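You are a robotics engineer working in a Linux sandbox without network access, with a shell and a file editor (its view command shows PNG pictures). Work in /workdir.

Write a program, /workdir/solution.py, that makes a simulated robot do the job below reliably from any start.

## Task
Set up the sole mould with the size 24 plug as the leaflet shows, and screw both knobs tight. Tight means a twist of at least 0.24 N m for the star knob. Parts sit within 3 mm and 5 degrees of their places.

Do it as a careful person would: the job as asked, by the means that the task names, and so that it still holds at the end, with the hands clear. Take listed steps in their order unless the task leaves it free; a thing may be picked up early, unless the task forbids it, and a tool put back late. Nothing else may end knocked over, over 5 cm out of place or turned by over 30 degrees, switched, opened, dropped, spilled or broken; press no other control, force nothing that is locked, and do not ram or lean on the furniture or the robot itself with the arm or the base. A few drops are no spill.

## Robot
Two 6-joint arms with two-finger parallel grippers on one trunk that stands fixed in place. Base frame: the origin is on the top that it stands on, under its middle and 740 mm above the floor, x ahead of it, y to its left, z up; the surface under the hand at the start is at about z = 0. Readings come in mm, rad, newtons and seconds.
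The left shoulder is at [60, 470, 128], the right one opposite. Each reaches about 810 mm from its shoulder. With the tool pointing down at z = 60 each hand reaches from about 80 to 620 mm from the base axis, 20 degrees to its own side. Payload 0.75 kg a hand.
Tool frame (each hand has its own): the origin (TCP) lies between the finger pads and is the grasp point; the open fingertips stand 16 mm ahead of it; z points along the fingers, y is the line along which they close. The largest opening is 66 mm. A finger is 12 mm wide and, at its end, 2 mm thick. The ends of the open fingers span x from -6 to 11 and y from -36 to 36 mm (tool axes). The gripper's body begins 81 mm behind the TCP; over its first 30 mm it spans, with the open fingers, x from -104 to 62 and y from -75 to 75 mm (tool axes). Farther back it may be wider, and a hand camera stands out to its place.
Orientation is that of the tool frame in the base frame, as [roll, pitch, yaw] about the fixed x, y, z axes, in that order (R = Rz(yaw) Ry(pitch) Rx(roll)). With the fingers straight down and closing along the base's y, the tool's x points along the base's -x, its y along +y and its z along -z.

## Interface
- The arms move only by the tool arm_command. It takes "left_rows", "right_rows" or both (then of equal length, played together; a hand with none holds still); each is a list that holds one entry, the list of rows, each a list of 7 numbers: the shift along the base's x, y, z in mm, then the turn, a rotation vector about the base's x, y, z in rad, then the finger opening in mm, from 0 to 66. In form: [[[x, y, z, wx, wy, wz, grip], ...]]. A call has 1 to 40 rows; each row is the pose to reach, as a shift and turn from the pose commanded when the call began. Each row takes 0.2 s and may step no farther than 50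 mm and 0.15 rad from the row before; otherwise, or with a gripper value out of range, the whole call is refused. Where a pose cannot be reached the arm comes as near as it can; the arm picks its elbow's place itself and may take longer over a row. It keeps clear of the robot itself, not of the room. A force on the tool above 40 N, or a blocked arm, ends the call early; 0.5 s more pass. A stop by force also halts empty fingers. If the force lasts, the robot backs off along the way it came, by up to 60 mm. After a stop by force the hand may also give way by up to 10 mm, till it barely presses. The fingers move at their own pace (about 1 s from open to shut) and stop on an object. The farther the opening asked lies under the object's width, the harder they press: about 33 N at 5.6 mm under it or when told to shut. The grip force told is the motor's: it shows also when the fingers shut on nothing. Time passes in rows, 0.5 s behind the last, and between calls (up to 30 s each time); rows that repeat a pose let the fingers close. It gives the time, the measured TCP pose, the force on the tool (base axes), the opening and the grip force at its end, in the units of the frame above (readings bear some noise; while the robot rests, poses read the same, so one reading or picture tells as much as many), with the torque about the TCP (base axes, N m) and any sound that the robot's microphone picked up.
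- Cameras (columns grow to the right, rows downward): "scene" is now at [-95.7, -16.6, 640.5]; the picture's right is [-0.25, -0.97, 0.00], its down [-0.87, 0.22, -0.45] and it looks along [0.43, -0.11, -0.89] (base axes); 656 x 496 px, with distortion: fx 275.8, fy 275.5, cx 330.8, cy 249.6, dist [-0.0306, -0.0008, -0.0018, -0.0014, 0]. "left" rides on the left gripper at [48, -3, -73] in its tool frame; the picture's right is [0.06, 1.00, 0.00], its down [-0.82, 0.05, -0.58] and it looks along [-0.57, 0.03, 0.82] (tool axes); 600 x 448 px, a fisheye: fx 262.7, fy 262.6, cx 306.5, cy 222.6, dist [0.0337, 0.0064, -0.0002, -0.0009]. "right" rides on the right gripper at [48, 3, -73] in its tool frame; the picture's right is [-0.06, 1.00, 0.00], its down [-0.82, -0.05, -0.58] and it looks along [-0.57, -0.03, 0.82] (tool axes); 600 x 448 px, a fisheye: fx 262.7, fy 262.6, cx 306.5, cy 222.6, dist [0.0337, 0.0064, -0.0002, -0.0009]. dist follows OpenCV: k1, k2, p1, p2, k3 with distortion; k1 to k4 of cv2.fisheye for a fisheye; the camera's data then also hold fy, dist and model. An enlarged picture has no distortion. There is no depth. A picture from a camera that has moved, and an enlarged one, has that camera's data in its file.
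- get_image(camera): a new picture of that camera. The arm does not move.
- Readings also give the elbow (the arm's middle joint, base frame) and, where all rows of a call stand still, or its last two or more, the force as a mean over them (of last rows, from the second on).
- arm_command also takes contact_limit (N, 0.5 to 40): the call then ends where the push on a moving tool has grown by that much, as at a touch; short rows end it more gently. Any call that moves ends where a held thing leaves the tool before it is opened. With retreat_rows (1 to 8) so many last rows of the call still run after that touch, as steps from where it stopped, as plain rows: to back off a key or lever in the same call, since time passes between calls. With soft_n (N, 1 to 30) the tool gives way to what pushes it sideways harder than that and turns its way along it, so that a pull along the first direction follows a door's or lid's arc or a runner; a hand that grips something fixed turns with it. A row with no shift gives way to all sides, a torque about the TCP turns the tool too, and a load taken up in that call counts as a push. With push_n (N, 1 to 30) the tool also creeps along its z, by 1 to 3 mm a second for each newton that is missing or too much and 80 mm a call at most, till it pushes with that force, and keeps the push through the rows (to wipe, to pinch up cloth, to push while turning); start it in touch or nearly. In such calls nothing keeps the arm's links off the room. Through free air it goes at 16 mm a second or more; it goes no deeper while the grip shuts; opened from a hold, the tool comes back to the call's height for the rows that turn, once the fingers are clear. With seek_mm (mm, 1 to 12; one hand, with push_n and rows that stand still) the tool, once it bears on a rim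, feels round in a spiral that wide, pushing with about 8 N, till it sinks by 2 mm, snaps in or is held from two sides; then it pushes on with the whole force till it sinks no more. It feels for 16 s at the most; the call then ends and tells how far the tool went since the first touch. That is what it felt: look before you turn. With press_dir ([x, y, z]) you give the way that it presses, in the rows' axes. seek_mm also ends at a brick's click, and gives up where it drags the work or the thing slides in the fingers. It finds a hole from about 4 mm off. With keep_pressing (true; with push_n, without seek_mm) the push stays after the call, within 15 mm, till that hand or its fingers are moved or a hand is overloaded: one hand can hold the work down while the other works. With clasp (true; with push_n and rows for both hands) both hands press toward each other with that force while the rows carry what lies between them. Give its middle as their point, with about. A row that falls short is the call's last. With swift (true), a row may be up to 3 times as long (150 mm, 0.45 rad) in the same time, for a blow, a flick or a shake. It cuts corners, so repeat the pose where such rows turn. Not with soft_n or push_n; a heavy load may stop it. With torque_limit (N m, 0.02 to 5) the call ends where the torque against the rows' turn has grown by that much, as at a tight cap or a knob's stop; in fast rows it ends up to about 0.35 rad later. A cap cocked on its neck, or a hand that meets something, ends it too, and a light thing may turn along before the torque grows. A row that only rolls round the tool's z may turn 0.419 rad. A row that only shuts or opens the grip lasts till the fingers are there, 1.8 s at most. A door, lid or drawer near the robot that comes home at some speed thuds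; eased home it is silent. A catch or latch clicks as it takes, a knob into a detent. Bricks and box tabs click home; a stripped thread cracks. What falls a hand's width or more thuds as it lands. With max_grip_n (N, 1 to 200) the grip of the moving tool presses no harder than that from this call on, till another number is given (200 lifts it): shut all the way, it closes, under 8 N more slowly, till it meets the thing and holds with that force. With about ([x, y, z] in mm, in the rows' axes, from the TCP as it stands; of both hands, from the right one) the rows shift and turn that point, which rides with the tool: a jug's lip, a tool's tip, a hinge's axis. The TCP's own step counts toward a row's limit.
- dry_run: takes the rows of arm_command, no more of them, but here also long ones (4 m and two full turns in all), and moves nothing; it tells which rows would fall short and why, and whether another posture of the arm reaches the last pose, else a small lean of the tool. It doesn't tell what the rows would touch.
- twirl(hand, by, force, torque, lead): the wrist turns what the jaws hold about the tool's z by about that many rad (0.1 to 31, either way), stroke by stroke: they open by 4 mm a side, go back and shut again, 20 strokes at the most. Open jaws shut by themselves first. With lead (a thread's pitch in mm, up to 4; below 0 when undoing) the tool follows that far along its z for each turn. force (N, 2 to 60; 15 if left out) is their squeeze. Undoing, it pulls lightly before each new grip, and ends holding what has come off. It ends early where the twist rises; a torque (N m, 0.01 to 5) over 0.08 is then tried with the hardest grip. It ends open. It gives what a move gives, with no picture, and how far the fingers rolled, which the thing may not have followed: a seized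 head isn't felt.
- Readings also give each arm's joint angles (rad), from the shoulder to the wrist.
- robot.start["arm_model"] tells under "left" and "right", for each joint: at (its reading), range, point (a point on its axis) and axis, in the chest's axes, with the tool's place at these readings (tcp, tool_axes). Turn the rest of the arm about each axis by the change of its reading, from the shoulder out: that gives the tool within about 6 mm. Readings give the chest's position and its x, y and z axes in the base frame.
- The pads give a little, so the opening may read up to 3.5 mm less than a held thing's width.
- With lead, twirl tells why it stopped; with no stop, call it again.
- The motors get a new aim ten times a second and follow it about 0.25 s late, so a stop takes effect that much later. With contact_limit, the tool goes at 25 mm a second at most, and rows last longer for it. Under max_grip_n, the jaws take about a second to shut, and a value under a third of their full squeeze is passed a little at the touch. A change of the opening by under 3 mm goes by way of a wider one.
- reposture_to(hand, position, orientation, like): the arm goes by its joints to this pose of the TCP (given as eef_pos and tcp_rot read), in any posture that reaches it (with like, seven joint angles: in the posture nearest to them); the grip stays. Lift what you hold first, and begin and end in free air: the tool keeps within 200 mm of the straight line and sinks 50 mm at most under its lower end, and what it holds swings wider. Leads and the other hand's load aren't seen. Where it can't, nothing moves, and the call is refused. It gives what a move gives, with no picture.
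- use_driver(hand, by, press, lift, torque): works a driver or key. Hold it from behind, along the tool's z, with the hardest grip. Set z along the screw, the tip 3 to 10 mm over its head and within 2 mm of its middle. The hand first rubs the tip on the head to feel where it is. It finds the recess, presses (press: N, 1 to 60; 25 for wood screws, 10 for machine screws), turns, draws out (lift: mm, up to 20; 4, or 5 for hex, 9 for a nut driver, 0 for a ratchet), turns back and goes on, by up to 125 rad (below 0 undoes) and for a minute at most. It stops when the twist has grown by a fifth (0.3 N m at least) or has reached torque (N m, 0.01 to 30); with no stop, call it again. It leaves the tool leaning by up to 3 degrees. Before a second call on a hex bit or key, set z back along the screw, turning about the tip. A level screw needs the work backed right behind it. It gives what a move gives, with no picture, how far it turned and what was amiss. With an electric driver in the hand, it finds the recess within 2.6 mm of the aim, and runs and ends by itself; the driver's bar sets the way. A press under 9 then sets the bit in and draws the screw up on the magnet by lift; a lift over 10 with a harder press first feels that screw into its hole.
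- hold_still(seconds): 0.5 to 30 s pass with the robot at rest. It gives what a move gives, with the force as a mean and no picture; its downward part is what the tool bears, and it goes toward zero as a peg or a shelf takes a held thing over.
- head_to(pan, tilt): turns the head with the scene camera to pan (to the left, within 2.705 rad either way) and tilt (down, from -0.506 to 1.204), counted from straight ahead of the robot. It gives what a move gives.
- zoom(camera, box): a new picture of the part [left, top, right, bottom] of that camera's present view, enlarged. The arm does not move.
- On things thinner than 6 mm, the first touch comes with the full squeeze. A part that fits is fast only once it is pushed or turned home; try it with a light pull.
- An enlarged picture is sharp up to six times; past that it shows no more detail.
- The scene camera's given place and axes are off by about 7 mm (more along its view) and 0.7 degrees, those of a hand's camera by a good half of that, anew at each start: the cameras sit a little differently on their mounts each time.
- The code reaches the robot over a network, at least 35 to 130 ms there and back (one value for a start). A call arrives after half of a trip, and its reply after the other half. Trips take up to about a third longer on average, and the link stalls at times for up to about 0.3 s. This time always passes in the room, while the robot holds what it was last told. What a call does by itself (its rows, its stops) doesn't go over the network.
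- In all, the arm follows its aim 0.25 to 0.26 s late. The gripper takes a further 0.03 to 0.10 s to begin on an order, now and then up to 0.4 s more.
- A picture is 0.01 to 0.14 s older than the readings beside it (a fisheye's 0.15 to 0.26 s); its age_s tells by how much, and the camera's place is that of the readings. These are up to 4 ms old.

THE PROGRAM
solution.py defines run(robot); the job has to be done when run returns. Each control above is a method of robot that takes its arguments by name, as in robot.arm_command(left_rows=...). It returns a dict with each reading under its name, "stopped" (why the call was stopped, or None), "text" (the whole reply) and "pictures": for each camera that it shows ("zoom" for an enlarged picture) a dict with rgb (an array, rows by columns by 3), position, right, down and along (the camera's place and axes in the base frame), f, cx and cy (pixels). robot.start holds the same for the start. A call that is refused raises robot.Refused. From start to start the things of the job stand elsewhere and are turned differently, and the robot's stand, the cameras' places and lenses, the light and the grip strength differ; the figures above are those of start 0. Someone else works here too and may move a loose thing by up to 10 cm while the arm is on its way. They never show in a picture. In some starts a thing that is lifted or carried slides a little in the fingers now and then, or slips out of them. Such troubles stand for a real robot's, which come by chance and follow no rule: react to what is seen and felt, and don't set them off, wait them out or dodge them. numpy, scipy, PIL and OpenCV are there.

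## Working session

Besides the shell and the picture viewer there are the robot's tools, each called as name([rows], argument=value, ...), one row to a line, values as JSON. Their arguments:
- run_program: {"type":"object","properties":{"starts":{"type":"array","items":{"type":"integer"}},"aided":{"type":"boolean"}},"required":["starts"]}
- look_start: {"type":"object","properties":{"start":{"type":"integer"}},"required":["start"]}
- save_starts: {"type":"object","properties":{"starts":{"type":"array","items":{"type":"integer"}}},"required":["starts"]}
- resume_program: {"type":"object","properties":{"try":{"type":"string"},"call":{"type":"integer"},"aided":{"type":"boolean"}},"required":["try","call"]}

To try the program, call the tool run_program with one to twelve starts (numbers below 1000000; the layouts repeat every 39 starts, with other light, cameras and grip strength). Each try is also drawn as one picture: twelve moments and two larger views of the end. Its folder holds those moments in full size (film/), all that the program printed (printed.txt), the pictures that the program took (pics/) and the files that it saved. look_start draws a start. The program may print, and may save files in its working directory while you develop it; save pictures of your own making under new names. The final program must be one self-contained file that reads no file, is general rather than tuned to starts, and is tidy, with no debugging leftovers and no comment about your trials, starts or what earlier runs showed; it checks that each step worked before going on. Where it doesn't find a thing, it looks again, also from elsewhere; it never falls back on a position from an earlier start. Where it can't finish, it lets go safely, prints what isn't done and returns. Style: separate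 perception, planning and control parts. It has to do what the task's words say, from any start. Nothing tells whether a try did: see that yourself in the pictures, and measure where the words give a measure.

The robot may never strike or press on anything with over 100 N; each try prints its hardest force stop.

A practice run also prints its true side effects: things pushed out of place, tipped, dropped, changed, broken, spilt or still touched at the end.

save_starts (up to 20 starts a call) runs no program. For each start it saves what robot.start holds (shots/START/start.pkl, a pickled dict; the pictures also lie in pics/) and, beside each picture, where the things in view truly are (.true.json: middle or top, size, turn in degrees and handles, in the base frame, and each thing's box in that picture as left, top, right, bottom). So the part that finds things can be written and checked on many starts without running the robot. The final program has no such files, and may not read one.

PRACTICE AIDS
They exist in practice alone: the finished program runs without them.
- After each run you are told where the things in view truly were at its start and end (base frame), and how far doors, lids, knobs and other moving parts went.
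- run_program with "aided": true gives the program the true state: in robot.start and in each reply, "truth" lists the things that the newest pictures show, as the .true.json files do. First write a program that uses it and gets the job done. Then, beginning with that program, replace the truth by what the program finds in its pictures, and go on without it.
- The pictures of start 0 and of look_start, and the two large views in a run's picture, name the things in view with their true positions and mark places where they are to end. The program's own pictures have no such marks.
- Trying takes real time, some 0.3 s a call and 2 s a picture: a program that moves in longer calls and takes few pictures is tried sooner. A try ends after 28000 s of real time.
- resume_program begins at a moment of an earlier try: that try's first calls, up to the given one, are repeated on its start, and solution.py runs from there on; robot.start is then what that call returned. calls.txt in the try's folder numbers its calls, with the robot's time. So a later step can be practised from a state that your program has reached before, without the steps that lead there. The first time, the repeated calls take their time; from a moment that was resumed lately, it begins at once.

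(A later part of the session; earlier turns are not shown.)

run_program(starts=[0,1,2,4], aided=true)

```text
start 0: the program ran to its end; ended at 319 s after 301 calls; force stops 0; side effects: none; picture: runs/031_start0/film.png
truly, at the start (base frame, mm): heel insert middle [117.0, -73.0, 8.0], turned -141.0 degrees; waist insert middle [257.0, 147.0, 8.0], turned 8.0 degrees; toe insert middle [79.0, 221.0, 8.0], turned 75.0 degrees; size plug middle [126.0, -267.0, 8.0], turned -141.0 degrees; ring plate middle [437.0, 267.0, 7.0], turned -6.0 degrees; top plate middle [338.0, -398.0, 22.0], turned -77.0 degrees; star knob middle [135.0, -171.0, 14.0], turned -150.0 degrees; star knob middle [184.0, -254.0, 14.0], turned -93.0 degrees; mould leaflet middle [512.0, -33.0, 133.0], turned -90.0 degrees; size plug middle [155.0, -380.0, 8.0], turned -90.0 degrees; size plug middle [210.0, -410.0, 8.0], turned -90.0 degrees
truly, at the end (base frame, mm): heel insert middle [265.0, -15.0, 26.0], turned -90.0 degrees; waist insert middle [264.0, -60.0, 26.0], turned -90.0 degrees; toe insert middle [265.0, -114.0, 26.0], turned -90.0 degrees; size plug middle [264.0, -59.0, 26.0], turned -95.0 degrees; ring plate middle [437.0, 267.0, 7.0], turned -6.0 degrees; top plate middle [338.0, -398.0, 22.0], turned -77.0 degrees; star knob middle [135.0, -171.0, 14.0], turned -150.0 degrees; star knob middle [184.0, -254.0, 14.0], turned -93.0 degrees; size plug middle [210.0, -410.0, 8.0], turned -90.0 degrees; size plug middle [155.0, -380.0, 8.0], turned -90.0 degrees; sealed wax tin middle [545.0, -470.0, 30.0], turned -78.0 degrees
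1.6  0.5 -0.4 -0.3] 5.4
 237   settle 1 [-0.1  0.1 -2.3  0.   0.2 -0. ] mould 0.88/126 heel 0.98/43 toe 0.86/79 waist 0.96/89 ring 0.97/120
 237   inspect plug 0.92 [-0.2  0.6  2.7 -0.2  0.   0. ]
 237   left plug True 2.7 2.7 [-0.2  0.2  2.7 -0.2  0.  -0.3]
 237 Setback: the size 24 plug does not sit in its place
 245 ring 1.44 [0.93 0.64]
 246 top 1.44 [0.89 0.8 ]
 247 knob 1.49 [0.95]
 248 knob 1.45 [0.94]
 249 plug 1.45 [0.94]
 249 {23: (0.98, -90), 24: (0.76, -99), 25: (0.88, -90)}
 250 plug 1.43 [0.95]
 250 {23: (0.88, -90), 24: (0.73, -87), 25: (0.97, -90)}
 251 plug 1.17 [0.]
 252 plug 0.93 [0.96]
 252 {23: (0.16, 36), 24: (0.22, -54), 25: (0.19, -129)}
 253 tin 1.04 [0.74]
 253 Setback: the size 24 plug is out of reach
 257 ring 1.44 [0.93 0.64]
 258 top 1.44 [0.89 0.8 ]
 259 knob 1.49 [0.95]
 260 knob 1.45 [0.94]
 261 plug 1.44 [0.93]
 261 {23: (0.97, -90), 24: (0.76, -99), 25: (0.88, -90)}
 262 plug 1.43 [0.95]
 262 {23: (0.88, -90), 24: (0.74, -87), 25: (0.97, -90)}
 263 plug 1.2 [0.]
 264 plug 0.93 [0.96]
 264 {23: (0.17, -138), 24: (0.16, -117), 25: (0.13, 177)}
 265 tin 1.04 [0.73]
 265 Setback: the size 24 plug is out of reach
 269 ring 1.44 [0.93 0.64]
 270 top 1.44 [0.89 0.8 ]
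 271 knob 1.49 [0.96]
 272 knob 1.45 [0.95]
 273 plug 1.45 [0.94]
 273 {23: (0.98, -90), 24: (0.76, -96), 25: (0.88, -90)}
 274 plug 1.44 [0.94]
 274 {23: (0.89, -90), 24: (0.73, -87), 25: (0.97, -90)}
 275 plug 1.18 [0.]
 276 plug 0.93 [0.96]
 276 {23: (0.18, -102), 24: (0.15, -114), 25: (0.15, 3)}
 277 tin 1.03 [0.74]
 277 Setback: the size 24 plug is out of reach
 281 ring 1.44 [0.93 0.64]
 282 top 1.44 [0.89 0.8 ]
 283 knob 1.49 [0.95]
 284 knob 1.45 [0.95]
 285 plug 1.44 [0.94]
 285 {23: (0.97, -90), 24: (0.76, -99), 25: (0.88, -93)}
 286 plug 1.43 [0.93]
 286 {23: (0.88, -90), 24: (0.74, -87), 25: (0.97, -90)}
 287 plug 1.18 [0.]
 288 plug 0.93 [0.96]
 288 {23: (0.21, -108), 24: (0.19, 141), 25: (0.17, 69)}
 289 tin 1.02 [0.73]
 289 Setback: the size 24 plug is out of reach
 293 ring 1.44 [0.93 0.64]
 294 top 1.44 [0.9  0.81]
 295 knob 1.49 [0.95]
 296 knob 1.45 [0.95]
 297 plug 1.45 [0.95]
 297 {23: (0.97, -90), 24: (0.76, -99), 25: (0.88, -90)}
 298 plug 1.43 [0.93]
 298 {23: (0.89, -90), 24: (0.74, -90), 25: (0.97, -90)}
 299 plug 1.18 [0.]
 300 plug 0.93 [0.96]
 300 {23: (0.1, -159), 24: (0.1, -102), 25: (0.12, -96)}
 301 tin 1.03 [0.74]
 301 Setback: the size 24 plug is out of reach
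 301 Not done: size 24 plug, ring plate, top plate, star knob, star knob

start 1: the program ran to its end; ended at 472 s after 381 calls; force stops 1, the hardest at 40 N; side effects: none; picture: runs/031_start1/film.png
truly, at the start (base frame, mm): heel insert middle [265.0, -113.0, 8.0], turned 106.0 degrees; waist insert middle [169.0, -33.0, 8.0], turned 169.0 degrees; toe insert middle [320.0, 354.0, 8.0], turned -79.0 degrees; size plug middle [187.0, -180.0, 8.0], turned -91.0 degrees; ring plate middle [311.0, 166.0, 7.0], turned -8.0 degrees; top plate middle [444.0, -366.0, 22.0], turned -102.0 degrees; star knob middle [487.0, -82.0, 14.0], turned 133.0 degrees; star knob middle [239.0, -258.0, 14.0], turned 121.0 degrees; mould leaflet middle [634.0, -70.0, 133.0], turned -90.0 degrees; size plug middle [255.0, -380.0, 8.0], turned -90.0 degrees; size plug middle [310.0, -410.0, 8.0], turned -90.0 degrees
truly, at the end (base frame, mm): heel insert middle [365.0, -17.0, 26.0], turned -91.0 degrees; waist insert middle [363.0, -61.0, 26.0], turned -89.0 degrees; toe insert middle [365.0, -114.0, 26.0], turned -89.0 degrees; size plug middle [364.0, -60.0, 26.0], turned -93.0 degrees; ring plate middle [365.0, -70.0, 33.0], turned -90.0 degrees; top plate middle [444.0, -366.0, 22.0], turned -102.0 degrees; star knob middle [487.0, -82.0, 14.0], turned 133.0 degrees; star knob middle [239.0, -258.0, 14.0], turned 121.0 degrees; size plug middle [310.0, -410.0, 8.0], turned -90.0 degrees; size plug middle [255.0, -380.0, 8.0], turned -90.0 degrees; sealed wax tin middle [645.0, -470.0, 30.0], turned -78.0 degrees
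29   settle 1 [-0.4  1.3  1.6  0.2 -0.3  0.3] ring 0.39/277 knob 0.80/41 tin 0.75/17
 329   settle 3 [-0.7  1.7  2.3  0.3 -0.5  0.5] ring 0.47/279 knob 0.80/41 tin 0.42/17
 329   settle 8 [-1.1  2.8  2.6 -0.  -0.7  0.7] ring 0.51/279 knob 0.83/41 tin 0.38/18
 329 Setback: the ring plate is not where it was
 337 ring 0.97 [0.52 0.46]
 338 knob 1.44 [0.97]
 339 knob 1.41 [0.98]
 340 plug 1.44 [0.93]
 340 {23: (0.97, -90), 24: (0.77, -96), 25: (0.89, -93)}
 341 plug 1.43 [0.92]
 341 {23: (0.88, -90), 24: (0.73, -93), 25: (0.97, -90)}
 342 tin 0.92 [0.67]
 342 MOVE ring right 0.0 0 True [ 437. -367.   -0.] [361. -73.]
 345   settle 1 [-0.5  1.5  1.9  0.2 -0.4  0.4] ring 0.44/280 knob 0.80/38 tin 0.45/17
 345   settle 1 [-0.5  1.4  1.5  0.2 -0.3  0.4] ring 0.41/280 knob 0.78/38 tin 0.58/16
 345   settle 3 [-0.8  1.9  2.2  0.2 -0.5  0.6] ring 0.48/280 knob 0.78/38 tin 0.41/17
 345   settle 8 [-1.3  3.   2.3 -0.1 -0.7  0.8] ring 0.51/281 knob 0.80/38 tin 0.31/18
 345 Setback: the ring plate is not where it was
 353 ring 0.97 [0.52 0.46]
 354 knob 1.44 [0.98]
 355 knob 1.41 [0.98]
 356 plug 1.45 [0.93]
 356 {23: (0.97, -90), 24: (0.76, -96), 25: (0.89, -93)}
 357 plug 1.43 [0.92]
 357 {23: (0.88, -90), 24: (0.73, -90), 25: (0.96, -90)}
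 358 tin 0.91 [0.67]
 358 MOVE ring right 0.0 0 True [ 437. -367.   -0.] [361. -73.]
 361   settle 1 [-0.1  1.2  1.1  0.1 -0.2  0.3] ring 0.39/278 knob 0.78/39 tin 0.97/16
 361   settle 1 [-0.4  1.6  2.5  0.3 -0.4  0.5] ring 0.37/279 knob 0.80/40 tin 0.79/17
 361   settle 3 [-0.7  2.2  3.3  0.3 -0.6  0.7] ring 0.46/280 knob 0.80/40 tin 0.48/17
 361   settle 8 [-1.4  3.3  3.6  0.1 -0.9  0.9] ring 0.50/280 knob 0.82/40 tin 0.36/17
 361 Setback: the ring plate is not where it was
 369 ring 0.97 [0.52 0.46]
 370 knob 1.44 [0.97]
 371 knob 1.41 [0.98]
 372 plug 1.44 [0.94]
 372 {23: (0.97, -90), 24: (0.77, -96), 25: (0.89, -93)}
 373 plug 1.43 [0.91]
 373 {23: (0.88, -90), 24: (0.74, -87), 25: (0.96, -90)}
 374 tin 0.92 [0.67]
 374 MOVE ring right 0.0 0 True [ 437. -367.   -0.] [361. -73.]
 377   settle 1 [-2.   1.5  2.5  0.3 -0.1  0.4] ring 0.46/281 knob 0.47/44 tin 0.92/16
 377   settle 1 [-2.1  1.5  2.5  0.3 -0.1  0.4] ring 0.47/280 knob 0.47/44 tin 0.93/16
 377   settle 3 [-0.9  2.   2.1  0.3 -0.5  0.5] ring 0.48/280 knob 0.81/41 tin 0.40/18
 377   settle 8 [-1.6  2.6  2.1  0.2 -0.6  0.7] ring 0.50/280 knob 0.79/41 tin 0.34/18
 377 Setback: the ring plate is not where it was
 379 Not done: ring plate, top plate, star knob, star knob

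start 2: the program ran to its end; ended at 633 s after 561 calls; force stops 0; side effects: none; picture: runs/031_start2/film.png
truly, at the start (base frame, mm): heel insert middle [168.0, 269.0, 8.0], turned 59.0 degrees; waist insert middle [74.0, 322.0, 8.0], turned -78.0 degrees; toe insert middle [206.0, 134.0, 8.0], turned -176.0 degrees; size plug middle [207.0, -328.0, 8.0], turned 72.0 degrees; ring plate middle [429.0, 199.0, 7.0], turned 67.0 degrees; top plate middle [448.0, -440.0, 22.0], turned 180.0 degrees; star knob middle [316.0, -252.0, 14.0], turned 174.0 degrees; star knob middle [483.0, -237.0, 14.0], turned 114.0 degrees; mould leaflet middle [634.0, -70.0, 133.0], turned -90.0 degrees; size plug middle [255.0, -380.0, 8.0], turned -90.0 degrees; size plug middle [310.0, -410.0, 8.0], turned -90.0 degrees
truly, at the end (base frame, mm): heel insert middle [364.0, -16.0, 26.0], turned -90.0 degrees; waist insert middle [363.0, -60.0, 26.0], turned -90.0 degrees; toe insert middle [365.0, -114.0, 26.0], turned -90.0 degrees; size plug middle [364.0, -60.0, 26.0], turned -88.0 degrees; ring plate middle [365.0, -70.0, 33.0], turned -90.0 degrees; top plate middle [448.0, -440.0, 22.0], turned 180.0 degrees; star knob middle [316.0, -252.0, 14.0], turned 174.0 degrees; star knob middle [483.0, -237.0, 14.0], turned 114.0 degrees; size plug middle [310.0, -410.0, 8.0], turned -90.0 degrees; size plug middle [255.0, -380.0, 8.0], turned -90.0 degrees; sealed wax tin middle [645.0, -470.0, 30.0], turned -78.0 degrees
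: the ring plate was not found
 465 ring 1.05 [0.43 0.48]
 466 top 1.44 [0.92 0.83]
 467 knob 1.41 [0.98]
 468 knob 1.38 [0.97]
 469 plug 1.44 [0.92]
 469 {23: (0.97, -90), 24: (0.76, -96), 25: (0.89, -93)}
 470 plug 1.43 [0.92]
 470 {23: (0.88, -90), 24: (0.74, -87), 25: (0.97, -90)}
 471 tin 0.92 [0.65]
 478 disturbed tin 0.9638989169675091
 479 knob 1.42 [0.97]
 480 knob 1.39 [0.97]
 481 plug 1.45 [0.96]
 481 {23: (0.97, -90), 24: (0.77, -96), 25: (0.89, -93)}
 482 plug 1.44 [0.93]
 482 {23: (0.88, -90), 24: (0.74, -87), 25: (0.96, -90)}
 483 tin 0.92 [0.63]
 486 disturbed tin 0.9638989169675091
 487 ring 0.99 [0.39 0.46]
 488 top 1.38 [0.89 0.81]
 489 knob 1.4 [0.97]
 490 knob 1.38 [0.97]
 491 plug 1.44 [0.95]
 491 {23: (0.96, -90), 24: (0.76, -96), 25: (0.87, -93)}
 492 plug 1.43 [0.92]
 492 {23: (0.86, -90), 24: (0.73, -90), 25: (0.95, -90)}
 493 tin 0.91 [0.63]
 500 disturbed tin 0.927797833935018
 501 ring 1.04 [0.44 0.5 ]
 502 top 1.43 [0.9  0.81]
 503 knob 1.41 [0.97]
 504 knob 1.38 [0.97]
 505 plug 1.44 [0.93]
 505 {23: (0.97, -90), 24: (0.77, -99), 25: (0.88, -93)}
 506 plug 1.43 [0.92]
 506 {23: (0.88, -90), 24: (0.74, -84), 25: (0.96, -90)}
 507 tin 0.9 [0.67]
 507 Setback: the ring plate was not found
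 515 ring 1.05 [0.44 0.5 ]
 516 top 1.44 [0.91 0.82]
 517 knob 1.41 [0.98]
 518 knob 1.39 [0.97]
 519 plug 1.44 [0.92]
 519 {23: (0.97, -90), 24: (0.77, -96), 25: (0.89, -93)}
 520 plug 1.44 [0.9]
 520 {23: (0.88, -90), 24: (0.74, -87), 25: (0.96, -90)}
 521 tin 0.92 [0.66]
 528 disturbed tin 0.9566787003610109
 529 knob 1.42 [0.96]
 530 knob 1.39 [0.96]
 531 plug 1.45 [0.95]
 531 {23: (0.97, -90), 24: (0.77, -96), 25: (0.88, -93)}
 532 plug 1.31 [0.88]
 532 {23: (0.88, -90), 24: (0.75, -87), 25: (0.96, -90)}
 533 tin 0.93 [0.64]
 536 disturbed tin 0.9566787003610109
 537 ring 0.94 [0.38 0.43]
 538 top 1.29 [0.83 0.77]
 539 knob 1.4 [0.97]
 540 knob 1.38 [0.97]
 541 plug 1.43 [0.94]
 541 {23: (0.96, -90), 24: (0.76, -96), 25: (0.88, -93)}
 542 plug 1.42 [0.92]
 542 {23: (0.86, -90), 24: (0.73, -84), 25: (0.95, -90)}
 543 tin 0.91 [0.64]
 550 disturbed tin 0.927797833935018
 551 ring 1.03 [0.43 0.49]
 552 top 1.43 [0.91 0.82]
 553 knob 1.41 [0.97]
 554 knob 1.38 [0.97]
 555 plug 1.43 [0.91]
 555 {23: (0.88, -90), 24: (0.74, -90), 25: (0.97, -90)}
 556 plug 1.44 [0.93]
 556 {23: (0.97, -90), 24: (0.77, -96), 25: (0.88, -93)}
 557 tin 0.91 [0.69]
 557 Setback: the ring plate was not found
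 557 Not done: ring plate, top plate, star knob, star knob

start 4: the program ran to its end; ended at 908 s after 756 calls; force stops 0; side effects: none; picture: runs/031_start4/film.png
truly, at the start (base frame, mm): heel insert middle [139.0, -34.0, 8.0], turned -64.0 degrees; waist insert middle [57.0, 192.0, 8.0], turned -83.0 degrees; toe insert middle [337.0, 419.0, 8.0], turned -22.0 degrees; size plug middle [90.0, -116.0, 8.0], turned -161.0 degrees; ring plate middle [317.0, 222.0, 7.0], turned -176.0 degrees; top plate middle [409.0, -305.0, 22.0], turned 94.0 degrees; star knob middle [238.0, -189.0, 14.0], turned 170.0 degrees; star knob middle [89.0, -310.0, 14.0], turned 162.0 degrees; mould leaflet middle [552.0, 100.0, 133.0], turned -86.0 degrees; size plug middle [205.0, -330.0, 8.0], turned -90.0 degrees; size plug middle [260.0, -360.0, 8.0], turned -90.0 degrees
truly, at the end (base frame, mm): ring plate middle [315.0, -20.0, 33.0], turned -90.0 degrees; top plate middle [315.0, -20.0, 59.0], turned -90.0 degrees; star knob middle [352.0, -106.0, 63.0], turned 150.0 degrees; star knob middle [278.0, 66.0, 63.0], turned 37.0 degrees; size plug middle [260.0, -360.0, 8.0], turned -90.0 degrees; size plug middle [205.0, -330.0, 8.0], turned -90.0 degrees; sealed wax tin middle [595.0, -420.0, 30.0], turned -78.0 degrees
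 -90)}
 654 tin 1.11 [0.67]
 661 disturbed tin 0.9097472924187726
 662 plug 1.47 [0.92]
 662 {23: (0.97, -90), 24: (0.77, -96), 25: (0.88, -93)}
 663 plug 1.44 [0.94]
 663 {23: (0.89, -90), 24: (0.74, -84), 25: (0.96, -90)}
 664 tin 0.85 [0.54]
 667 disturbed tin 0.9422382671480144
 668 plug 1.44 [0.93]
 668 {23: (0.97, -90), 24: (0.75, -99), 25: (0.88, -93)}
 669 plug 1.43 [0.92]
 669 {23: (0.88, -90), 24: (0.72, -90), 25: (0.96, -90)}
 670 tin 1.05 [0.67]
 677 disturbed tin 0.9566787003610109
 678 plug 1.45 [0.93]
 678 {23: (0.97, -90), 24: (0.77, -96), 25: (0.88, -93)}
 679 plug 1.44 [0.93]
 679 {23: (0.89, -90), 24: (0.74, -84), 25: (0.96, -90)}
 680 tin 1.01 [0.59]
 680 Setback: the star knob was not found
 688 plug 1.45 [0.94]
 688 {23: (0.97, -90), 24: (0.76, -96), 25: (0.88, -93)}
 689 plug 1.44 [0.93]
 689 {23: (0.88, -90), 24: (0.74, -87), 25: (0.96, -90)}
 690 tin 1.09 [0.69]
 697 disturbed tin 0.9711191335740073
 698 plug 1.47 [0.92]
 698 {23: (0.97, -90), 24: (0.77, -96), 25: (0.88, -93)}
 699 plug 1.45 [0.93]
 699 {23: (0.89, -90), 24: (0.74, -84), 25: (0.96, -90)}
 700 tin 1.0 [0.64]
 703 disturbed tin 0.9350180505415162
 704 plug 1.44 [0.93]
 704 {23: (0.97, -90), 24: (0.76, -96), 25: (0.87, -93)}
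 705 plug 1.43 [0.92]
 705 {23: (0.88, -90), 24: (0.72, -90), 25: (0.96, -90)}
 706 tin 1.07 [0.67]
 713 disturbed tin 0.9530685920577617
 714 plug 1.46 [0.93]
 714 {23: (0.97, -90), 24: (0.77, -96), 25: (0.88, -93)}
 715 plug 1.44 [0.93]
 715 {23: (0.89, -90), 24: (0.74, -84), 25: (0.96, -90)}
 716 tin 1.03 [0.59]
 716 Setback: the star knob was not found
 724 plug 1.45 [0.93]
 724 {23: (0.97, -90), 24: (0.77, -96), 25: (0.89, -93)}
 725 plug 1.44 [0.93]
 725 {23: (0.89, -90), 24: (0.73, -84), 25: (0.97, -90)}
 726 tin 1.09 [0.69]
 733 disturbed tin 0.9602888086642599
 734 plug 1.46 [0.92]
 734 {23: (0.97, -90), 24: (0.77, -96), 25: (0.88, -93)}
 735 plug 1.45 [0.93]
 735 {23: (0.89, -90), 24: (0.74, -87), 25: (0.96, -90)}
 736 tin 0.98 [0.62]
 739 disturbed tin 0.9494584837545126
 740 plug 1.44 [0.93]
 740 {23: (0.96, -90), 24: (0.75, -96), 25: (0.88, -93)}
 741 plug 1.43 [0.92]
 741 {23: (0.87, -90), 24: (0.73, -90), 25: (0.96, -90)}
 742 tin 1.05 [0.67]
 749 disturbed tin 0.9530685920577617
 750 plug 1.45 [0.94]
 750 {23: (0.97, -90), 24: (0.76, -96), 25: (0.88, -93)}
 751 plug 1.43 [0.92]
 751 {23: (0.89, -90), 24: (0.73, -84), 25: (0.96, -90)}
 752 tin 1.03 [0.59]
 752 Setback: the star knob was not found
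 752 Not done: star knob, star knob
```

```bash
cd /workdir; for s in 0 1 2 4; do echo "== $s"; grep -E "MOVE|left |Setback|Done|CHECK|stroke|tight|stopped|rim |While" runs/031_start$s/printed.txt | cut -c1-150 | awk '/Setback/{n++} n<3'; done
```

```text
== 0
  20 MOVE heel right 0.03 0 True [122. -65.  -0.] [269.  -9.]
  58   rim 7.8 aim 4.8 low 6.1 high 6.4 [ 0.3  0.2  6.2 -0.1  0.2  0.1] 1.3
  63   left heel True 0.0 0.0 [-0.   0.6  0.   0.   0.   0.4]
  63 Done: heel insert
  63 CHECKPOINT ck1 63 74.9 real 112
  78 MOVE toe left 0.78 0.3 True [ 82. 228.   0.] [ 270. -107.]
  82 mount left 0.99 [ 5.9  0.2 -0.8]
  98   ROUTE tight -17.590698719024658
 118   ROUTE tight -20.23992347717285
 134   rim 7.8 aim 4.8 low 3.8 high 4.1 [-0.4  0.   3.9  0.2  0.1  0. ] 5.5
 139   left toe True -0.1 0.4 [ 0.5 -0.3  0.2 -0.4  0.3 -0. ]
 139 Done: toe insert
 139 CHECKPOINT ck2 139 148.6 real 202
 153 MOVE waist left 0.22 -0.15 True [261. 155.  -0.] [269. -53.]
 183   rim 15.7 aim 12.7 low 12.9 high 13.3 [ 0.6  0.2 13.1 -0.4 -0.2  0.4] 0.3
 185   rim 7.8 aim 4.8 low 2.0 high 2.6 [-0.4  1.7  2.3  0.4  0.3 -0. ] 7.0
 189   left waist True -0.1 0.5 [ 0.5 -0.7  0.2  0.1  0.5 -0.3]
 189 Done: waist insert
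 189 CHECKPOINT ck3 189 203.8 real 274
 202 MOVE plug right 0.22 0.15 True [ 132. -260.   -0.] [269. -52.]
 233   rim 15.7 aim 12.7 low 12.3 high 12.8 [ 0.   0.4 12.5  1.5 -0.8 -0.3] 2.1
 237   left plug True 2.7 2.7 [-0.2  0.2  2.7 -0.2  0.  -0.3]
 237 Setback: the size 24 plug does not sit in its place
 253 Setback: the size 24 plug is out of reach
== 1
  19 MOVE heel right 1.27 0 True [ 261. -116.   -0.] [361. -19.]
  61   rim 7.8 aim 4.8 low 4.6 high 4.8 [-0.3  0.3  4.7  0.  -0.2  0.2] 0.0
  66   left heel True -0.4 -0.0 [-0.5 -1.7 -0.2 -0.3 -0.2  0.1]
  66 Done: heel insert
  66 CHECKPOINT ck1 66 82.7 real 118
  81 MOVE toe left 0.82 0.45 True [317. 351.   0.] [ 361. -117.]
  85 mount left 0.97 [-1.5 -5.7  1. ]
  98 Setback: the toe insert is not where it was
 115 MOVE toe left 0.8 0.45 True [282. 416.   0.] [ 361. -117.]
 146   rim 7.8 aim 4.8 low 4.0 high 4.2 [ 0.   0.3  4.1  0.2 -0.   0. ] 0.0
 151   left toe True -0.1 0.1 [-0.2 -0.5  0.  -0.  -0.1  0.2]
 151 Done: toe insert
 151 CHECKPOINT ck2 151 191.4 real 248
 166 MOVE waist right 0.0 0 True [166. -35.  -0.] [360. -63.]
 193   rim 15.7 aim 12.7 low 12.6 high 13.3 [ 0.3  0.8 13.   0.9 -0.   0.4] 0.6
 195   rim 7.8 aim 4.8 low 5.9 high 6.3 [-0.7  0.4  6.1 -0.3 -0.2 -0.2] 4.1
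 199   left waist True -0.5 -0.2 [-0.3 -0.5 -0.4 -0.3  0.1 -0.2]
 199 Done: waist insert
 199 CHECKPOINT ck3 199 245.7 real 312
 212 MOVE plug right 0.0 0 True [ 184. -182.    0.] [360. -62.]
 241   rim 15.7 aim 12.7 low 14.3 high 14.7 [ 0.6  0.1 14.5 -0.1 -1.6  0.2] 2.1
 243   rim 15.7 aim 12.7 low 9.6 high 10.1 [-1.4 -0.1  9.9  0.2  1.4 -0. ] 9.3
 247   left plug True -1.2 -1.0 [-0.2 -0.5 -1.1  0.1  0.5 -0.2]
 247 Done: size 24 plug
 247 CHECKPOINT ck4 247 301.4 real 375
 260 MOVE ring left 0.47 -0.3 True [307. 164.   0.] [361. -73.]
 291   rim 34.2 aim 29.7 low 11.1 high 37.9 [ 0.6  0.6 24.5  6.7  1.1 -0.7] -8.1
 293   rim 34.2 aim 29.7 low 11.4 high 40.0 [ 0.9  0.5 25.7  7.3  0.9 -0.7] -8.4
 296 Setback: the left arm was stopped: stopped (left hand): the force on the tool passed its limit at 40 N (the readings are from after the stop); th
 297 While letting go: the left arm was stopped: stopped in row 9 (left hand): the held thing left the tool; the commanded pose is now the measured on
 310 MOVE ring right 0.0 0 True [ 437. -367.   -0.] [361. -73.]
== 2
  19 MOVE heel left 0.41 0.15 True [168. 260.   0.] [363. -25.]
  23 mount left 0.99 [ 6.   2.3 -3.9]
  58   rim 7.8 aim 4.8 low 4.5 high 4.6 [ 0.2 -0.1  4.6 -0.1 -0.1 -0.1] 0.5
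  63   left heel True -0.5 -0.1 [-0.2  0.5 -0.3  0.3 -0.2 -0.1]
  63 Done: heel insert
  63 CHECKPOINT ck1 63 79.5 real 115
  78 MOVE toe left 0.81 0.45 True [206. 125.   0.] [ 363. -124.]
 107   rim 7.8 aim 4.8 low 5.4 high 5.8 [ 0.3  0.4  5.5  0.3 -0.1 -0. ] 0.7
 112   left toe True -0.3 0.1 [ 0.2  0.2 -0.1 -0.3 -0.2  0.3]
 112 Done: toe insert
 112 CHECKPOINT ck2 112 134.5 real 182
 129 MOVE waist left 1.6 0 False [ 75. 313.  -0.] [205.   0.]
 164 MOVE waist right 0.0 0 True [206.  -0.  -0.] [363. -70.]
 205   rim 15.7 aim 12.7 low 12.5 high 12.6 [ 0.2 -0.  12.5 -0.1 -0.1 -0. ] 1.1
 207   rim 7.8 aim 4.8 low 3.1 high 4.5 [-0.4 -0.3  3.8  1.9 -0.   0.4] 1.6
 211   left waist True -0.1 0.6 [-0.3 -0.9  0.3  0.3  0.5  0.3]
 211 Done: waist insert
 211 CHECKPOINT ck3 211 245.1 real 314
 225 MOVE plug right 0.22 0.15 True [ 205. -337.   -0.] [363. -69.]
 254   rim 15.7 aim 12.7 low 13.7 high 13.7 [-0.6  0.2 13.7 -0.1  0.1  0.1] 1.0
 258   left plug True -0.1 0.0 [-0.3 -0.1 -0.  -0.1  0.2  0.2]
 258 Done: size 24 plug
 258 CHECKPOINT ck4 258 294.2 real 371
 271 MOVE ring left 0.48 -0.3 True [429. 189.   0.] [364. -79.]
 299   rim 34.2 aim 29.7 low 17.7 high 21.8 [-0.5  0.9 19.8  0.9  0.3  0.1] -3.8
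 301   rim 7.9 aim 6.4 low 0.2 high 16.4 [ 0.   0.2  8.3  4.4 -0.1  0.3] -0.9
 303   rim 7.9 aim 6.4 low 0.2 high 9.3 [-0.3  0.6  4.7  2.5  0.   0.3] -1.4
 306 Setback: the left arm was stopped: stopped (left hand): the arm was blocked; the commanded pose is now the measured one
 307 While letting go: the left arm was stopped: stopped in row 8 (left hand): the held thing left the tool; the commanded pose is now the measured on
 357 Setback: the ring plate was not found
== 4
  20 MOVE heel left 0.03 0 True [146. -28.  -0.] [322.  40.]
  24 mount left 0.98 [-6.4 -0.9  0.7]
  34 Setback: the heel insert is not where it was
  53 MOVE heel left 0.0 0 True [180.  62.  -0.] [322.  40.]
  81   rim 7.8 aim 4.8 low 2.2 high 7.1 [-0.7 -0.2  4.5 -5.6  1.  -0.8] 0.5
  83   rim 7.8 aim 4.8 low -4.5 high 5.9 [ -1.3   0.2   0.  -10.1   4.3  -2.4] 2.0
  88   left heel True -0.2 0.3 [-0.1 -1.8  0.1  0.1  0.4  1.2]
  88 Done: heel insert
  88 CHECKPOINT ck1 88 117.3 real 163
 103 MOVE toe left 0.45 -0.15 True [345. 425.   0.] [322. -58.]
 131   rim 7.8 aim 4.8 low 5.7 high 5.9 [-0.3 -0.1  5.8  0.1 -0.1 -0.2] 0.3
 136   left toe True -0.3 0.1 [-0.5  0.  -0.1 -0.1 -0.3 -0.5]
 136 Done: toe insert
 136 CHECKPOINT ck2 136 175.5 real 233
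 151 MOVE waist left 0.1 0 True [ 65. 198.  -0.] [321.  -4.]
 171   ROUTE tight -1.9624013900756836
 186   rim 15.7 aim 12.7 low 14.8 high 14.9 [-0.5 -0.6 14.8 -0.1 -0.   0.1] 0.5
 188   rim 15.7 aim 12.7 low 6.3 high 6.9 [-0.9  0.8  6.6 -0.5  0.3  0.4] 0.4
 190   rim 7.8 aim 4.8 low 1.7 high 2.7 [-0.1  2.2  2.2  0.9  0.3  0.3] -1.1
 194   left waist True -0.2 0.3 [ 0.2 -0.7  0.   0.6  0.1 -0.2]
 194 Done: waist insert
 194 CHECKPOINT ck3 194 237.0 real 305
 208 MOVE plug right 0.01 0 True [  97. -110.   -0.] [321.  -3.]
 257   rim 15.7 aim 12.8 low 12.0 high 12.2 [-0.2 -0.5 12.1  0.1 -0.6 -0.4] 2.8
 261   left plug True -0.1 -0.1 [ 0.4 -1.4 -0.1 -0.3 -0.  -0.5]
 261 Done: size 24 plug
 261 CHECKPOINT ck4 261 310.0 real 382
 273 MOVE ring left 0.09 0 True [325. 227.   0.] [322. -14.]
 285 Setback: the ring plate has slipped
 300 MOVE ring left 0.22 -0.15 True [321. 236.   0.] [322. -14.]
 332   rim 34.2 aim 29.7 low 30.9 high 31.8 [-0.2  0.2 31.3 -0.1 -0.2  0.1] -2.5
 334   rim 7.9 aim 5.1 low 0.8 high 11.4 [-0.4  0.3  6.1  2.8 -0.3  0.2] -2.3
 336   rim 7.9 aim 5.1 low -0.0 high 6.3 [-0.4  0.9  3.1  1.7  0.1  0.1] -0.6
 340   left ring True -0.3 0.3 [-0.  -0.2  0.  -0.1 -0.2  0.2]
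 340 Done: ring plate
 340 CHECKPOINT ck5 340 405.1 real 485
 351 MOVE top right 0.0 0 True [ 416. -300.    0.] [322. -14.]
 380   rim 22.9 aim 18.4 low 18.7 high 19.5 [ 0.3 -0.5 19.1  0.2  0.   0.1] -4.2
 382   rim 2.6 aim -0.5 low 0.3 high 1.0 [-0.4 -0.3  0.7  0.   0.3  0.2] 1.4
 386   left top True -0.1 0.5 [-0.1 -0.2  0.2  0.1 -0.2 -0. ]
 386 Done: top plate
 386 CHECKPOINT ck6 386 452.6 real 538
 399 MOVE knob right 0.03 0 True [ 245. -184.    0.] [ 359. -100.]
 426   rim 11.8 aim 8.8 low 8.2 high 8.4 [ 0.4 -0.3  8.3 -0.4 -0.2 -0.1] 4.6
 435   stroke from 7.7 turned 4.92 True [0.09] 34.2 0.9
 442   stroke from 6.7 turned 5.24 True [0.08] 34.2 1.8
 449   stroke from 5.6 turned 5.25 True [0.07] 34.2 4.4
 456   stroke from 4.4 turned 5.23 True [0.05] 34.2 4.1
 463   stroke from 3.4 turned 5.26 True [0.1] 34.2 4.9
 470   stroke from 2.2 turned 5.24 True [0.05] 34.2 7.8
```

```bash
cd /workdir; grep -v -E "^ *[0-9]+ (plug|tin|knob|\{|top|ring) " runs/031_start4/printed.txt | awk '$1>=465 && $1<=560' | cut -c1-170; echo; awk '$1>=273 && $1<=340' runs/031_start4/printed.txt | grep -v -E "^ *[0-9]+ (plug|tin|knob|\{|top|ring)"| cut -c1-170
```

```text
 466   settle 1 [ 0.3 -0.5 -0.4 -0.1 -0.  -0.2] mould 0.89/60 ring 0.86/57 top 0.89/142
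 466   inspect knob 0.91 [-0.1 -0.1 -0.1  0.  -0.   0.1]
 470   stroke from 2.2 turned 5.24 True [0.05] 34.2 7.8
 473   settle 1 [-0.1  0.3 -0.3  0.  -0.   0.1] mould 0.89/61 ring 0.83/58 top 0.84/121
 473   inspect knob 0.89 [ 0.   0.1  0.2 -0.  -0.   0. ]
 477 Setback: the rows must be a list of 1 to 40 entries
 487 {23: (0.97, -90), 24: (0.77, -96), 25: (0.88, -93)}
 488 {23: (0.88, -90), 24: (0.74, -84), 25: (0.96, -90)}
 492 MOVE knob right 1.94 0.45 False [  96. -305.    0.] [180. -25.]
 495   settle 1 [-0.4 -0.3  0.2 -0.1  0.1 -0.1] knob 1.00/45 plug 0.94/37 plug 0.97/33
 497   settle 1 [-0.2 -0.4  0.4 -0.1  0.1 -0.1] knob 0.97/56 plug 0.93/42 plug 0.95/37
 500   at [ 0.3  0.8  0.3 -0.3 -0.1  0. ]
 501   gripped 34.2 34.5 33.4
 503   held 0.96 [ 0.6 -0.2 -0.6 -0.1 -0.5  0.2]
 503   settle 1 [-0.1 -0.1 -0.   0.   0.  -0. ] plug 0.95/37 plug 0.97/33
 512   ROUTE tight -31.821321487426758
 514   held 0.97 [ 0.2  0.   1.1 -0.1  2.3  0.1]
 514   settle 1 [ 0.7  0.   0.  -0.   0.4  0. ] mould 0.97/96 ring 0.64/66 top 0.87/112
 517   held 0.99 [ 0.3  0.  -0.1 -0.1  0.5  0.1]
 517   settle 1 [-0.3  0.2  1.3  0.  -0.   0. ] mould 0.96/79 ring 0.61/76 top 0.94/53
 525 disturbed tin 0.9494584837545126
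 527 {23: (0.97, -90), 24: (0.77, -96), 25: (0.88, -93)}
 528 {23: (0.88, -90), 24: (0.74, -87), 25: (0.96, -90)}
 530 MOVE knob left 0.0 0 True [180. -25.  -0.] [285.  72.]
 533   settle 1 [ 0.5  0.1 -0.1 -0.   0.1 -0.1] mould 0.95/115 ring 0.57/70 top 0.92/56 knob 0.90/75 plug 0.88/29 plug 0.90/29
 535   settle 1 [ 0.3 -0.  -0.2 -0.   0.  -0.1] mould 0.93/97 ring 0.65/42 top 0.66/52 knob 0.96/83 plug 0.91/29 plug 0.84/29
 538   at [-0.8  0.  -0.3  0.1  0.   0.1]
 539   gripped 34.2 34.5 32.8
 541   held 0.88 [ 0.3 -0.3  0.4  0.8  0.9  0.3]
 541   settle 1 [ 0.3  0.3  0.7  0.1  0.2 -0. ] mould 0.96/92 ring 0.63/64 top 0.96/42 plug 0.91/29 plug 0.85/29
 544   held 0.92 [-0.3 -0.1  0.2  0.1 -0.7  0.1]
 544   settle 1 [ 0.3 -0.1 -0.   0.1 -0.1 -0. ] mould 0.64/101 top 0.95/122 knob 0.88/69
 546   held 0.88 [ 0.2 -0.1 -0.2  0.2  0.1 -0. ]
 546   settle 1 [ 0.1 -0.1 -0.1  0.  -0.1 -0. ] mould 0.64/96 top 0.93/104 knob 0.88/36
 549   held 0.88 [ 0.1  0.1 -0.1 -0.2  0.2 -0.1]
 549   settle 1 [ 0.1  0.2  0.6  0.  -0.   0. ] mould 0.68/96 top 0.90/103 knob 0.87/26
 549   hover [-0.1  0.4  0.8 -0.1 -0.2 -0. ]
 551   hover [ 0.5 -0.3  0.1 -0.  -0.1 -0.2]
 554   held 0.88 [ 0.  -0.  -0.   0.  -0.  -0.1]
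 554   settle 1 [ 0.  -0.   0.6 -0.  -0.1 -0.1] mould 0.68/97 top 0.90/103 knob 0.83/26
 554   hover [-0.1  0.   0.3 -0.  -0.1  0.2]
 557   held 0.87 [ 0.1 -0.1 -0.   0.2  0.1 -0. ]
 557   settle 1 [ 0.  -0.   0.5 -0.  -0.  -0. ] mould 0.69/96 top 0.88/99 knob 0.92/23
 557   rim 11.8 aim 8.8 low 9.2 high 9.4 [ 0.1 -0.   9.3  0.3 -0.   0.1] 4.2
 558   down [ 0.1 -0.   9.3  0.3 -0.   0.1] 13.2

 273 MOVE ring left 0.09 0 True [325. 227.   0.] [322. -14.]
 277   settle 1 [ 0.5 -0.4  0.2  0.  -0.1  0. ] mould 0.95/41 ring 0.90/282
 279   settle 1 [ 0.2  0.   0.3 -0.1 -0.1  0.1] mould 0.92/16 ring 0.90/243
 282   at [-0.8 -0.3  0.1 -0.2  0.1 -0.1]
 283   gripped 25.8 25.5 32.8
 285   held 0.44 [0. 0. 0. 0. 0. 0.]
 285 Setback: the ring plate has slipped
 300 MOVE ring left 0.22 -0.15 True [321. 236.   0.] [322. -14.]
 304   settle 1 [ 0.2 -0.1  0.3  0.  -0.1 -0. ] mould 0.92/39 ring 0.91/267
 306   settle 1 [-0.   0.1 -0.1  0.   0.   0. ] ring 0.91/217
 309   at [-0.2 -0.8  0.   0.   0.1  0. ]
 310   gripped 25.8 25.5 33.7
 312   held 0.89 [ 0.8 -0.4  0.1 -0.2  0.8 -0.9]
 312   settle 1 [-0.1 -0.2  0.1  0.  -0.  -0.1] mould 0.90/17
 316   held 0.86 [ 0.1  0.   0.   0.1  0.1 -0. ]
 316   settle 1 [ 0.   0.3 -0.3 -0.   0.1  0. ] mould 0.44/20 heel 0.99/34 toe 0.98/21 waist 0.97/67 plug 0.80/25 top 0.80/26 knob 0.96/17 plug 0.92/28 plug 0.90/20
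 318   held 0.82 [ 0.2 -0.1 -0.1  0.3  0.  -0. ]
 318   settle 1 [-0.2  0.   0.  -0.   0.1  0.1] mould 0.74/38 heel 1.00/43 toe 0.94/24 waist 0.97/89 plug 0.71/31 top 0.72/52 knob 0.98/24 plug 0.92/28 plug 0.87/28
 321   held 0.84 [ 0.2  0.   0.1 -0.1  0.3 -0. ]
 321   settle 1 [-0.2  0.1  0.2 -0.   0.1  0. ] mould 0.78/33 heel 0.99/42 toe 0.88/19 waist 0.96/81 plug 0.75/31 top 0.70/58 knob 0.98/22 plug 0.91/20 plug 0.86/28
 321   hover [-1.4  2.8 -6.8  1.2  0.4  0.4]
 323   hover [-0.4  0.2 -1.6  0.2  0.3 -0.1]
 326   held 0.8 [ 0.5 -0.1  0.4  0.4  1.5 -0.2]
 326   settle 1 [ 0.2  0.1  0.3 -0.1 -0.   0.1] mould 0.79/33 heel 0.99/40 toe 0.94/22 waist 0.96/84 plug 0.81/31 top 0.71/56 knob 0.98/22 plug 0.91/18 plug 0.85/28
 326   hover [-0.1  1.6 -4.9  1.8  0.3  0.4]
 329   held 0.78 [-0. -0.  0.  0.  0. -0.]
 329   settle 1 [ 0.3  0.  -0.2 -0.  -0.   0.1] mould 0.81/35 heel 0.99/37 toe 0.96/28 waist 0.96/88 plug 0.82/31 top 0.72/43 knob 0.98/18 plug 0.92/18 plug 0.84/28
 329   hover [-0.1 -0.1  1.   0.  -0.   0. ]
 332   held 0.81 [ 0.   0.1  0.  -0.1 -0.   0. ]
 332   settle 1 [ 0.2  0.   0.6 -0.  -0.1  0. ] mould 0.83/33 heel 0.99/51 toe 0.95/26 waist 0.96/89 plug 0.79/31 top 0.71/48 knob 0.93/21 plug 0.91/18 plug 0.86/28
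 332   rim 34.2 aim 29.7 low 30.9 high 31.8 [-0.2  0.2 31.3 -0.1 -0.2  0.1] -2.5
 334   held 0.87 [ 1.   0.   0.4 -0.   3.  -0.5]
 334   settle 1 [-0.5 -0.3  0.1 -0.   0.1 -0.1] mould 0.78/32 heel 0.99/34 waist 0.95/70 plug 0.77/40 top 0.64/66 knob 0.96/43 plug 0.82/28 plug 0.77/28
 334   rim 7.9 aim 5.1 low 0.8 high 11.4 [-0.4  0.3  6.1  2.8 -0.3  0.2] -2.3
 336   held 0.81 [ 0.1 -0.1 -0.2  0.2 -1.2  0. ]
 336   settle 1 [-0.1 -0.1 -0.9 -0.1  0.1 -0. ] mould 0.81/32 heel 0.99/27 waist 0.96/62 plug 0.78/40 top 0.65/66 knob 0.96/44 plug 0.86/28 plug 0.77/28
 336   rim 7.9 aim 5.1 low -0.0 high 6.3 [-0.4  0.9  3.1  1.7  0.1  0.1] -0.6
 337   down [ 0.3 -0.2  3.2  0.4  0.2  0.1] 4.2
 340   settle 1 [-0.1  0.4  0.   0.1 -0.  -0.1] mould 0.70/105 heel 1.00/44 toe 0.92/46 waist 0.97/83 plug 0.53/23 top 0.73/81 knob 0.95/60 plug 0.88/28 plug 0.86/28
 340   inspect ring 0.98 [-0.3  0.1  0.  -0.1 -0.2  0.1]
 340   left ring True -0.3 0.3 [-0.  -0.2  0.  -0.1 -0.2  0.2]
 340 Done: ring plate
 340 CHECKPOINT ck5 340 405.1 real 485
```

```bash
cd /workdir; awk '$1>=260 && $1<=298' runs/031_start1/printed.txt | cut -c1-330; echo; awk '$1>=271 && $1<=308' runs/031_start2/printed.txt | cut -c1-170
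```

```text
 260 tin 0.92 [0.67]
 260 MOVE ring left 0.47 -0.3 True [307. 164.   0.] [361. -73.]
 263   settle 1 [-0.6  0.2  0.4 -0.  -0.  -0.1] mould 0.98/134 ring 0.93/284
 265   settle 1 [-0.4 -0.2  0.  -0.1  0.  -0.1] mould 0.99/85 ring 0.92/254
 268   at [-1.  -0.5  0.2 -0.   0.2  0.1]
 269   gripped 26.3 25.5 32.9
 271   held 0.9 [ 0.1 -0.6 -0.3  0.1 -0.4 -0.3]
 271   settle 1 [ 0.  -0.   0.3 -0.   0.  -0. ] mould 0.99/100
 275   held 0.91 [ 0.2  0.   0.   0.   0.2 -0.1]
 275   settle 1 [ 1.   1.1 -0.6  0.2 -0.1  0.2] mould 0.98/94 heel 0.98/24 toe 0.99/20 waist 0.99/36
 277   held 0.88 [ 0.1  0.1 -0.2 -0.3 -0.5 -0.3]
 277   settle 1 [-0.1 -0.  -1.   0.1  0.   0.1] mould 0.87/34 heel 0.88/63 toe 0.98/27 waist 0.97/86 plug 0.83/29 top 0.85/58 plug 0.92/28
 280   held 0.86 [ 1.   0.   0.6  0.2  2.5 -0.4]
 280   settle 1 [-0.6 -0.1  0.1  0.   0.1  0.2] mould 0.80/30 heel 0.93/60 toe 0.98/24 waist 0.96/83 plug 0.83/30 top 0.82/73 plug 0.85/28
 280   hover [-1.4  3.9 -8.8  3.3  0.8  0.6]
 282   hover [ -0.5   0.8 -19.4   1.6   0.9  -0.1]
 285   held 0.88 [ 0.4 -0.   0.2  0.2  1.  -0.1]
 285   settle 1 [ 0.1  0.1 -0.8  0.1  0.  -0. ] mould 0.59/29 heel 0.90/60 toe 0.85/29 waist 0.97/105 plug 0.84/39 top 0.81/65 knob 0.96/30 plug 0.88/28
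 285   hover [  0.1   1.  -19.3   2.2   0.9  -0.5]
 288   held 0.93 [-0.6  0.1 -0.4 -0.2 -2.   0.1]
 288   settle 1 [-0.   0.1 -0.9 -0.   0.   0. ] mould 0.71/28 heel 0.88/65 toe 0.92/18 waist 0.96/100 plug 0.80/38 top 0.80/63 knob 0.97/44 plug 0.78/28
 288   hover [ -0.3   0.8 -24.7  -0.3   0.7  -0.2]
 291   held 0.81 [ 1.7 -0.4  2.   1.2  6.5 -0.2]
 291   settle 1 [ 0.3  0.2 -0.4  0.   0.1  0. ] mould 0.84/29 heel 0.95/51 toe 0.92/30 waist 0.97/81 plug 0.80/28 top 0.80/68 knob 0.86/16 plug 0.86/28
 291   rim 34.2 aim 29.7 low 11.1 high 37.9 [ 0.6  0.6 24.5  6.7  1.1 -0.7] -8.1
 293   held 0.8 [ 0.5  0.   0.2  0.1  1.1 -0.3]
 293   settle 1 [ 0.2  0.1 -0.3 -0.   0.   0. ] mould 0.76/30 heel 0.96/48 toe 0.93/30 waist 0.97/77 plug 0.81/25 top 0.78/67 plug 0.85/28
 293   rim 34.2 aim 29.7 low 11.4 high 40.0 [ 0.9  0.5 25.7  7.3  0.9 -0.7] -8.4
 295   held 0.76 [-0.3 -0.2  0.8  0.2  1.6  0.8]
 295   settle 1 [ 0.4  0.3 -0.3 -0.   0.   0. ] mould 0.97/32 heel 0.98/30 toe 0.99/28 waist 0.98/63 plug 0.86/17 top 0.80/67 plug 0.84/28
 296 Setback: the left arm was stopped: stopped (left hand): the force on the tool passed its limit at 40 N (the readings are from after the stop); the commanded pose is now the measured one
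 297 While letting go: the left arm was stopped: stopped in row 9 (left hand): the held thing left the tool; the commanded pose is now the measured one

 271 tin 0.89 [0.65]
 271 MOVE ring left 0.48 -0.3 True [429. 189.   0.] [364. -79.]
 274   settle 1 [-0.1 -0.1 -1.  -0.   0.   0. ] ring 0.93/303
 276   settle 1 [-0.  -0.1 -0.5 -0.  -0.   0. ] ring 0.92/270
 279   at [-0.7 -0.2  1.1  0.1  0.  -0.1]
 280   gripped 26.3 25.5 32.6
 282   held 0.94 [ 0.7 -0.6 -0.2 -0.   0.6 -0.5]
 282   settle 1 [0. 0. 0. 0. 0. 0.] 
 286   held 0.87 [ 0.2 -0.   0.  -0.   0.1 -0. ]
 286   settle 1 [-0.1  0.5 -0.1  0.1  0.1  0.1] mould 0.99/57 heel 1.00/28 toe 0.99/28 waist 0.97/56 top 0.97/31 plug 0.93/18
 288   held 0.91 [-0.1  0.  -0.1 -0.1 -0.3 -0. ]
 288   settle 1 [-0.   0.2 -0.5  0.1  0.2  0. ] mould 0.76/42 heel 0.99/60 toe 0.99/31 waist 0.97/91 plug 0.82/29 top 0.89/56 plug 0.91/20 plug 0.90/28
 291   held 0.9 [ 0.  0.  0. -0.  0. -0.]
 291   settle 1 [ 0.2  0.   0.6 -0.1  0.   0.4] mould 0.70/36 heel 0.99/58 toe 0.99/31 waist 0.97/89 plug 0.84/29 top 0.89/58 plug 0.90/28
 291   hover [ 0.3  3.8 -6.1  1.   0.3  0.5]
 293   hover [ 0.1  0.2 -1.1  0.2  0.1  0.2]
 296   held 0.9 [ 0.7  0.   0.2  0.   1.4 -0.5]
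 296   settle 1 [ 0.8  0.5 -0.6  0.1 -0.   0.1] mould 0.75/37 heel 0.99/51 toe 0.99/32 waist 0.97/88 plug 0.83/29 top 0.94/48 plug 0.91/17 plug 0.87/28
 296   hover [ 0.1  0.6 -1.9  1.6  0.2  0.2]
 299   held 0.91 [-0. -0. -0.  0. -0. -0.]
 299   settle 1 [ 0.5  0.3 -0.4  0.1 -0.1  0. ] mould 0.78/38 heel 0.99/58 toe 0.94/31 waist 0.97/89 plug 0.85/30 top 0.90/55 plug 0.89/19 plug 0.89/28
 299   rim 34.2 aim 29.7 low 17.7 high 21.8 [-0.5  0.9 19.8  0.9  0.3  0.1] -3.8
 301   held 0.92 [ 1.7  0.1  0.4 -0.1  4.2 -0.8]
 301   settle 1 [-0.2 -0.3  0.1 -0.   0.  -0.1] mould 0.94/38 heel 0.99/59 waist 0.98/94 plug 0.83/38 top 0.86/52 knob 0.97/36 plug 0.88/28 plug 0.86/28
 301   rim 7.9 aim 6.4 low 0.2 high 16.4 [ 0.   0.2  8.3  4.4 -0.1  0.3] -0.9
 303   held 0.89 [-0.5 -0.  -0.2 -0.1 -1.8  0.3]
 303   settle 1 [-0.2 -0.4 -1.1  0.   0.  -0. ] mould 0.94/36 heel 1.00/28 waist 0.96/80 plug 0.78/39 top 0.85/55 knob 0.94/36 plug 0.89/26 plug 0.91/28
 303   rim 7.9 aim 6.4 low 0.2 high 9.3 [-0.3  0.6  4.7  2.5  0.   0.3] -1.4
 305   held 0.92 [ 0.8 -0.7  7.8  2.6  2.4 -0.7]
 305   settle 1 [-0.2 -0.3 -0.9 -0.1  0.1  0.1] mould 0.63/39 heel 0.99/54 toe 0.99/19 waist 0.96/88 plug 0.83/30 top 0.88/55 knob 0.98/37 plug 0.87/28 plug 0.93/28
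 306 Setback: the left arm was stopped: stopped (left hand): the arm was blocked; the commanded pose is now the measured one
 307 While letting go: the left arm was stopped: stopped in row 8 (left hand): the held thing left the tool; the commanded pose is now the measured one
```

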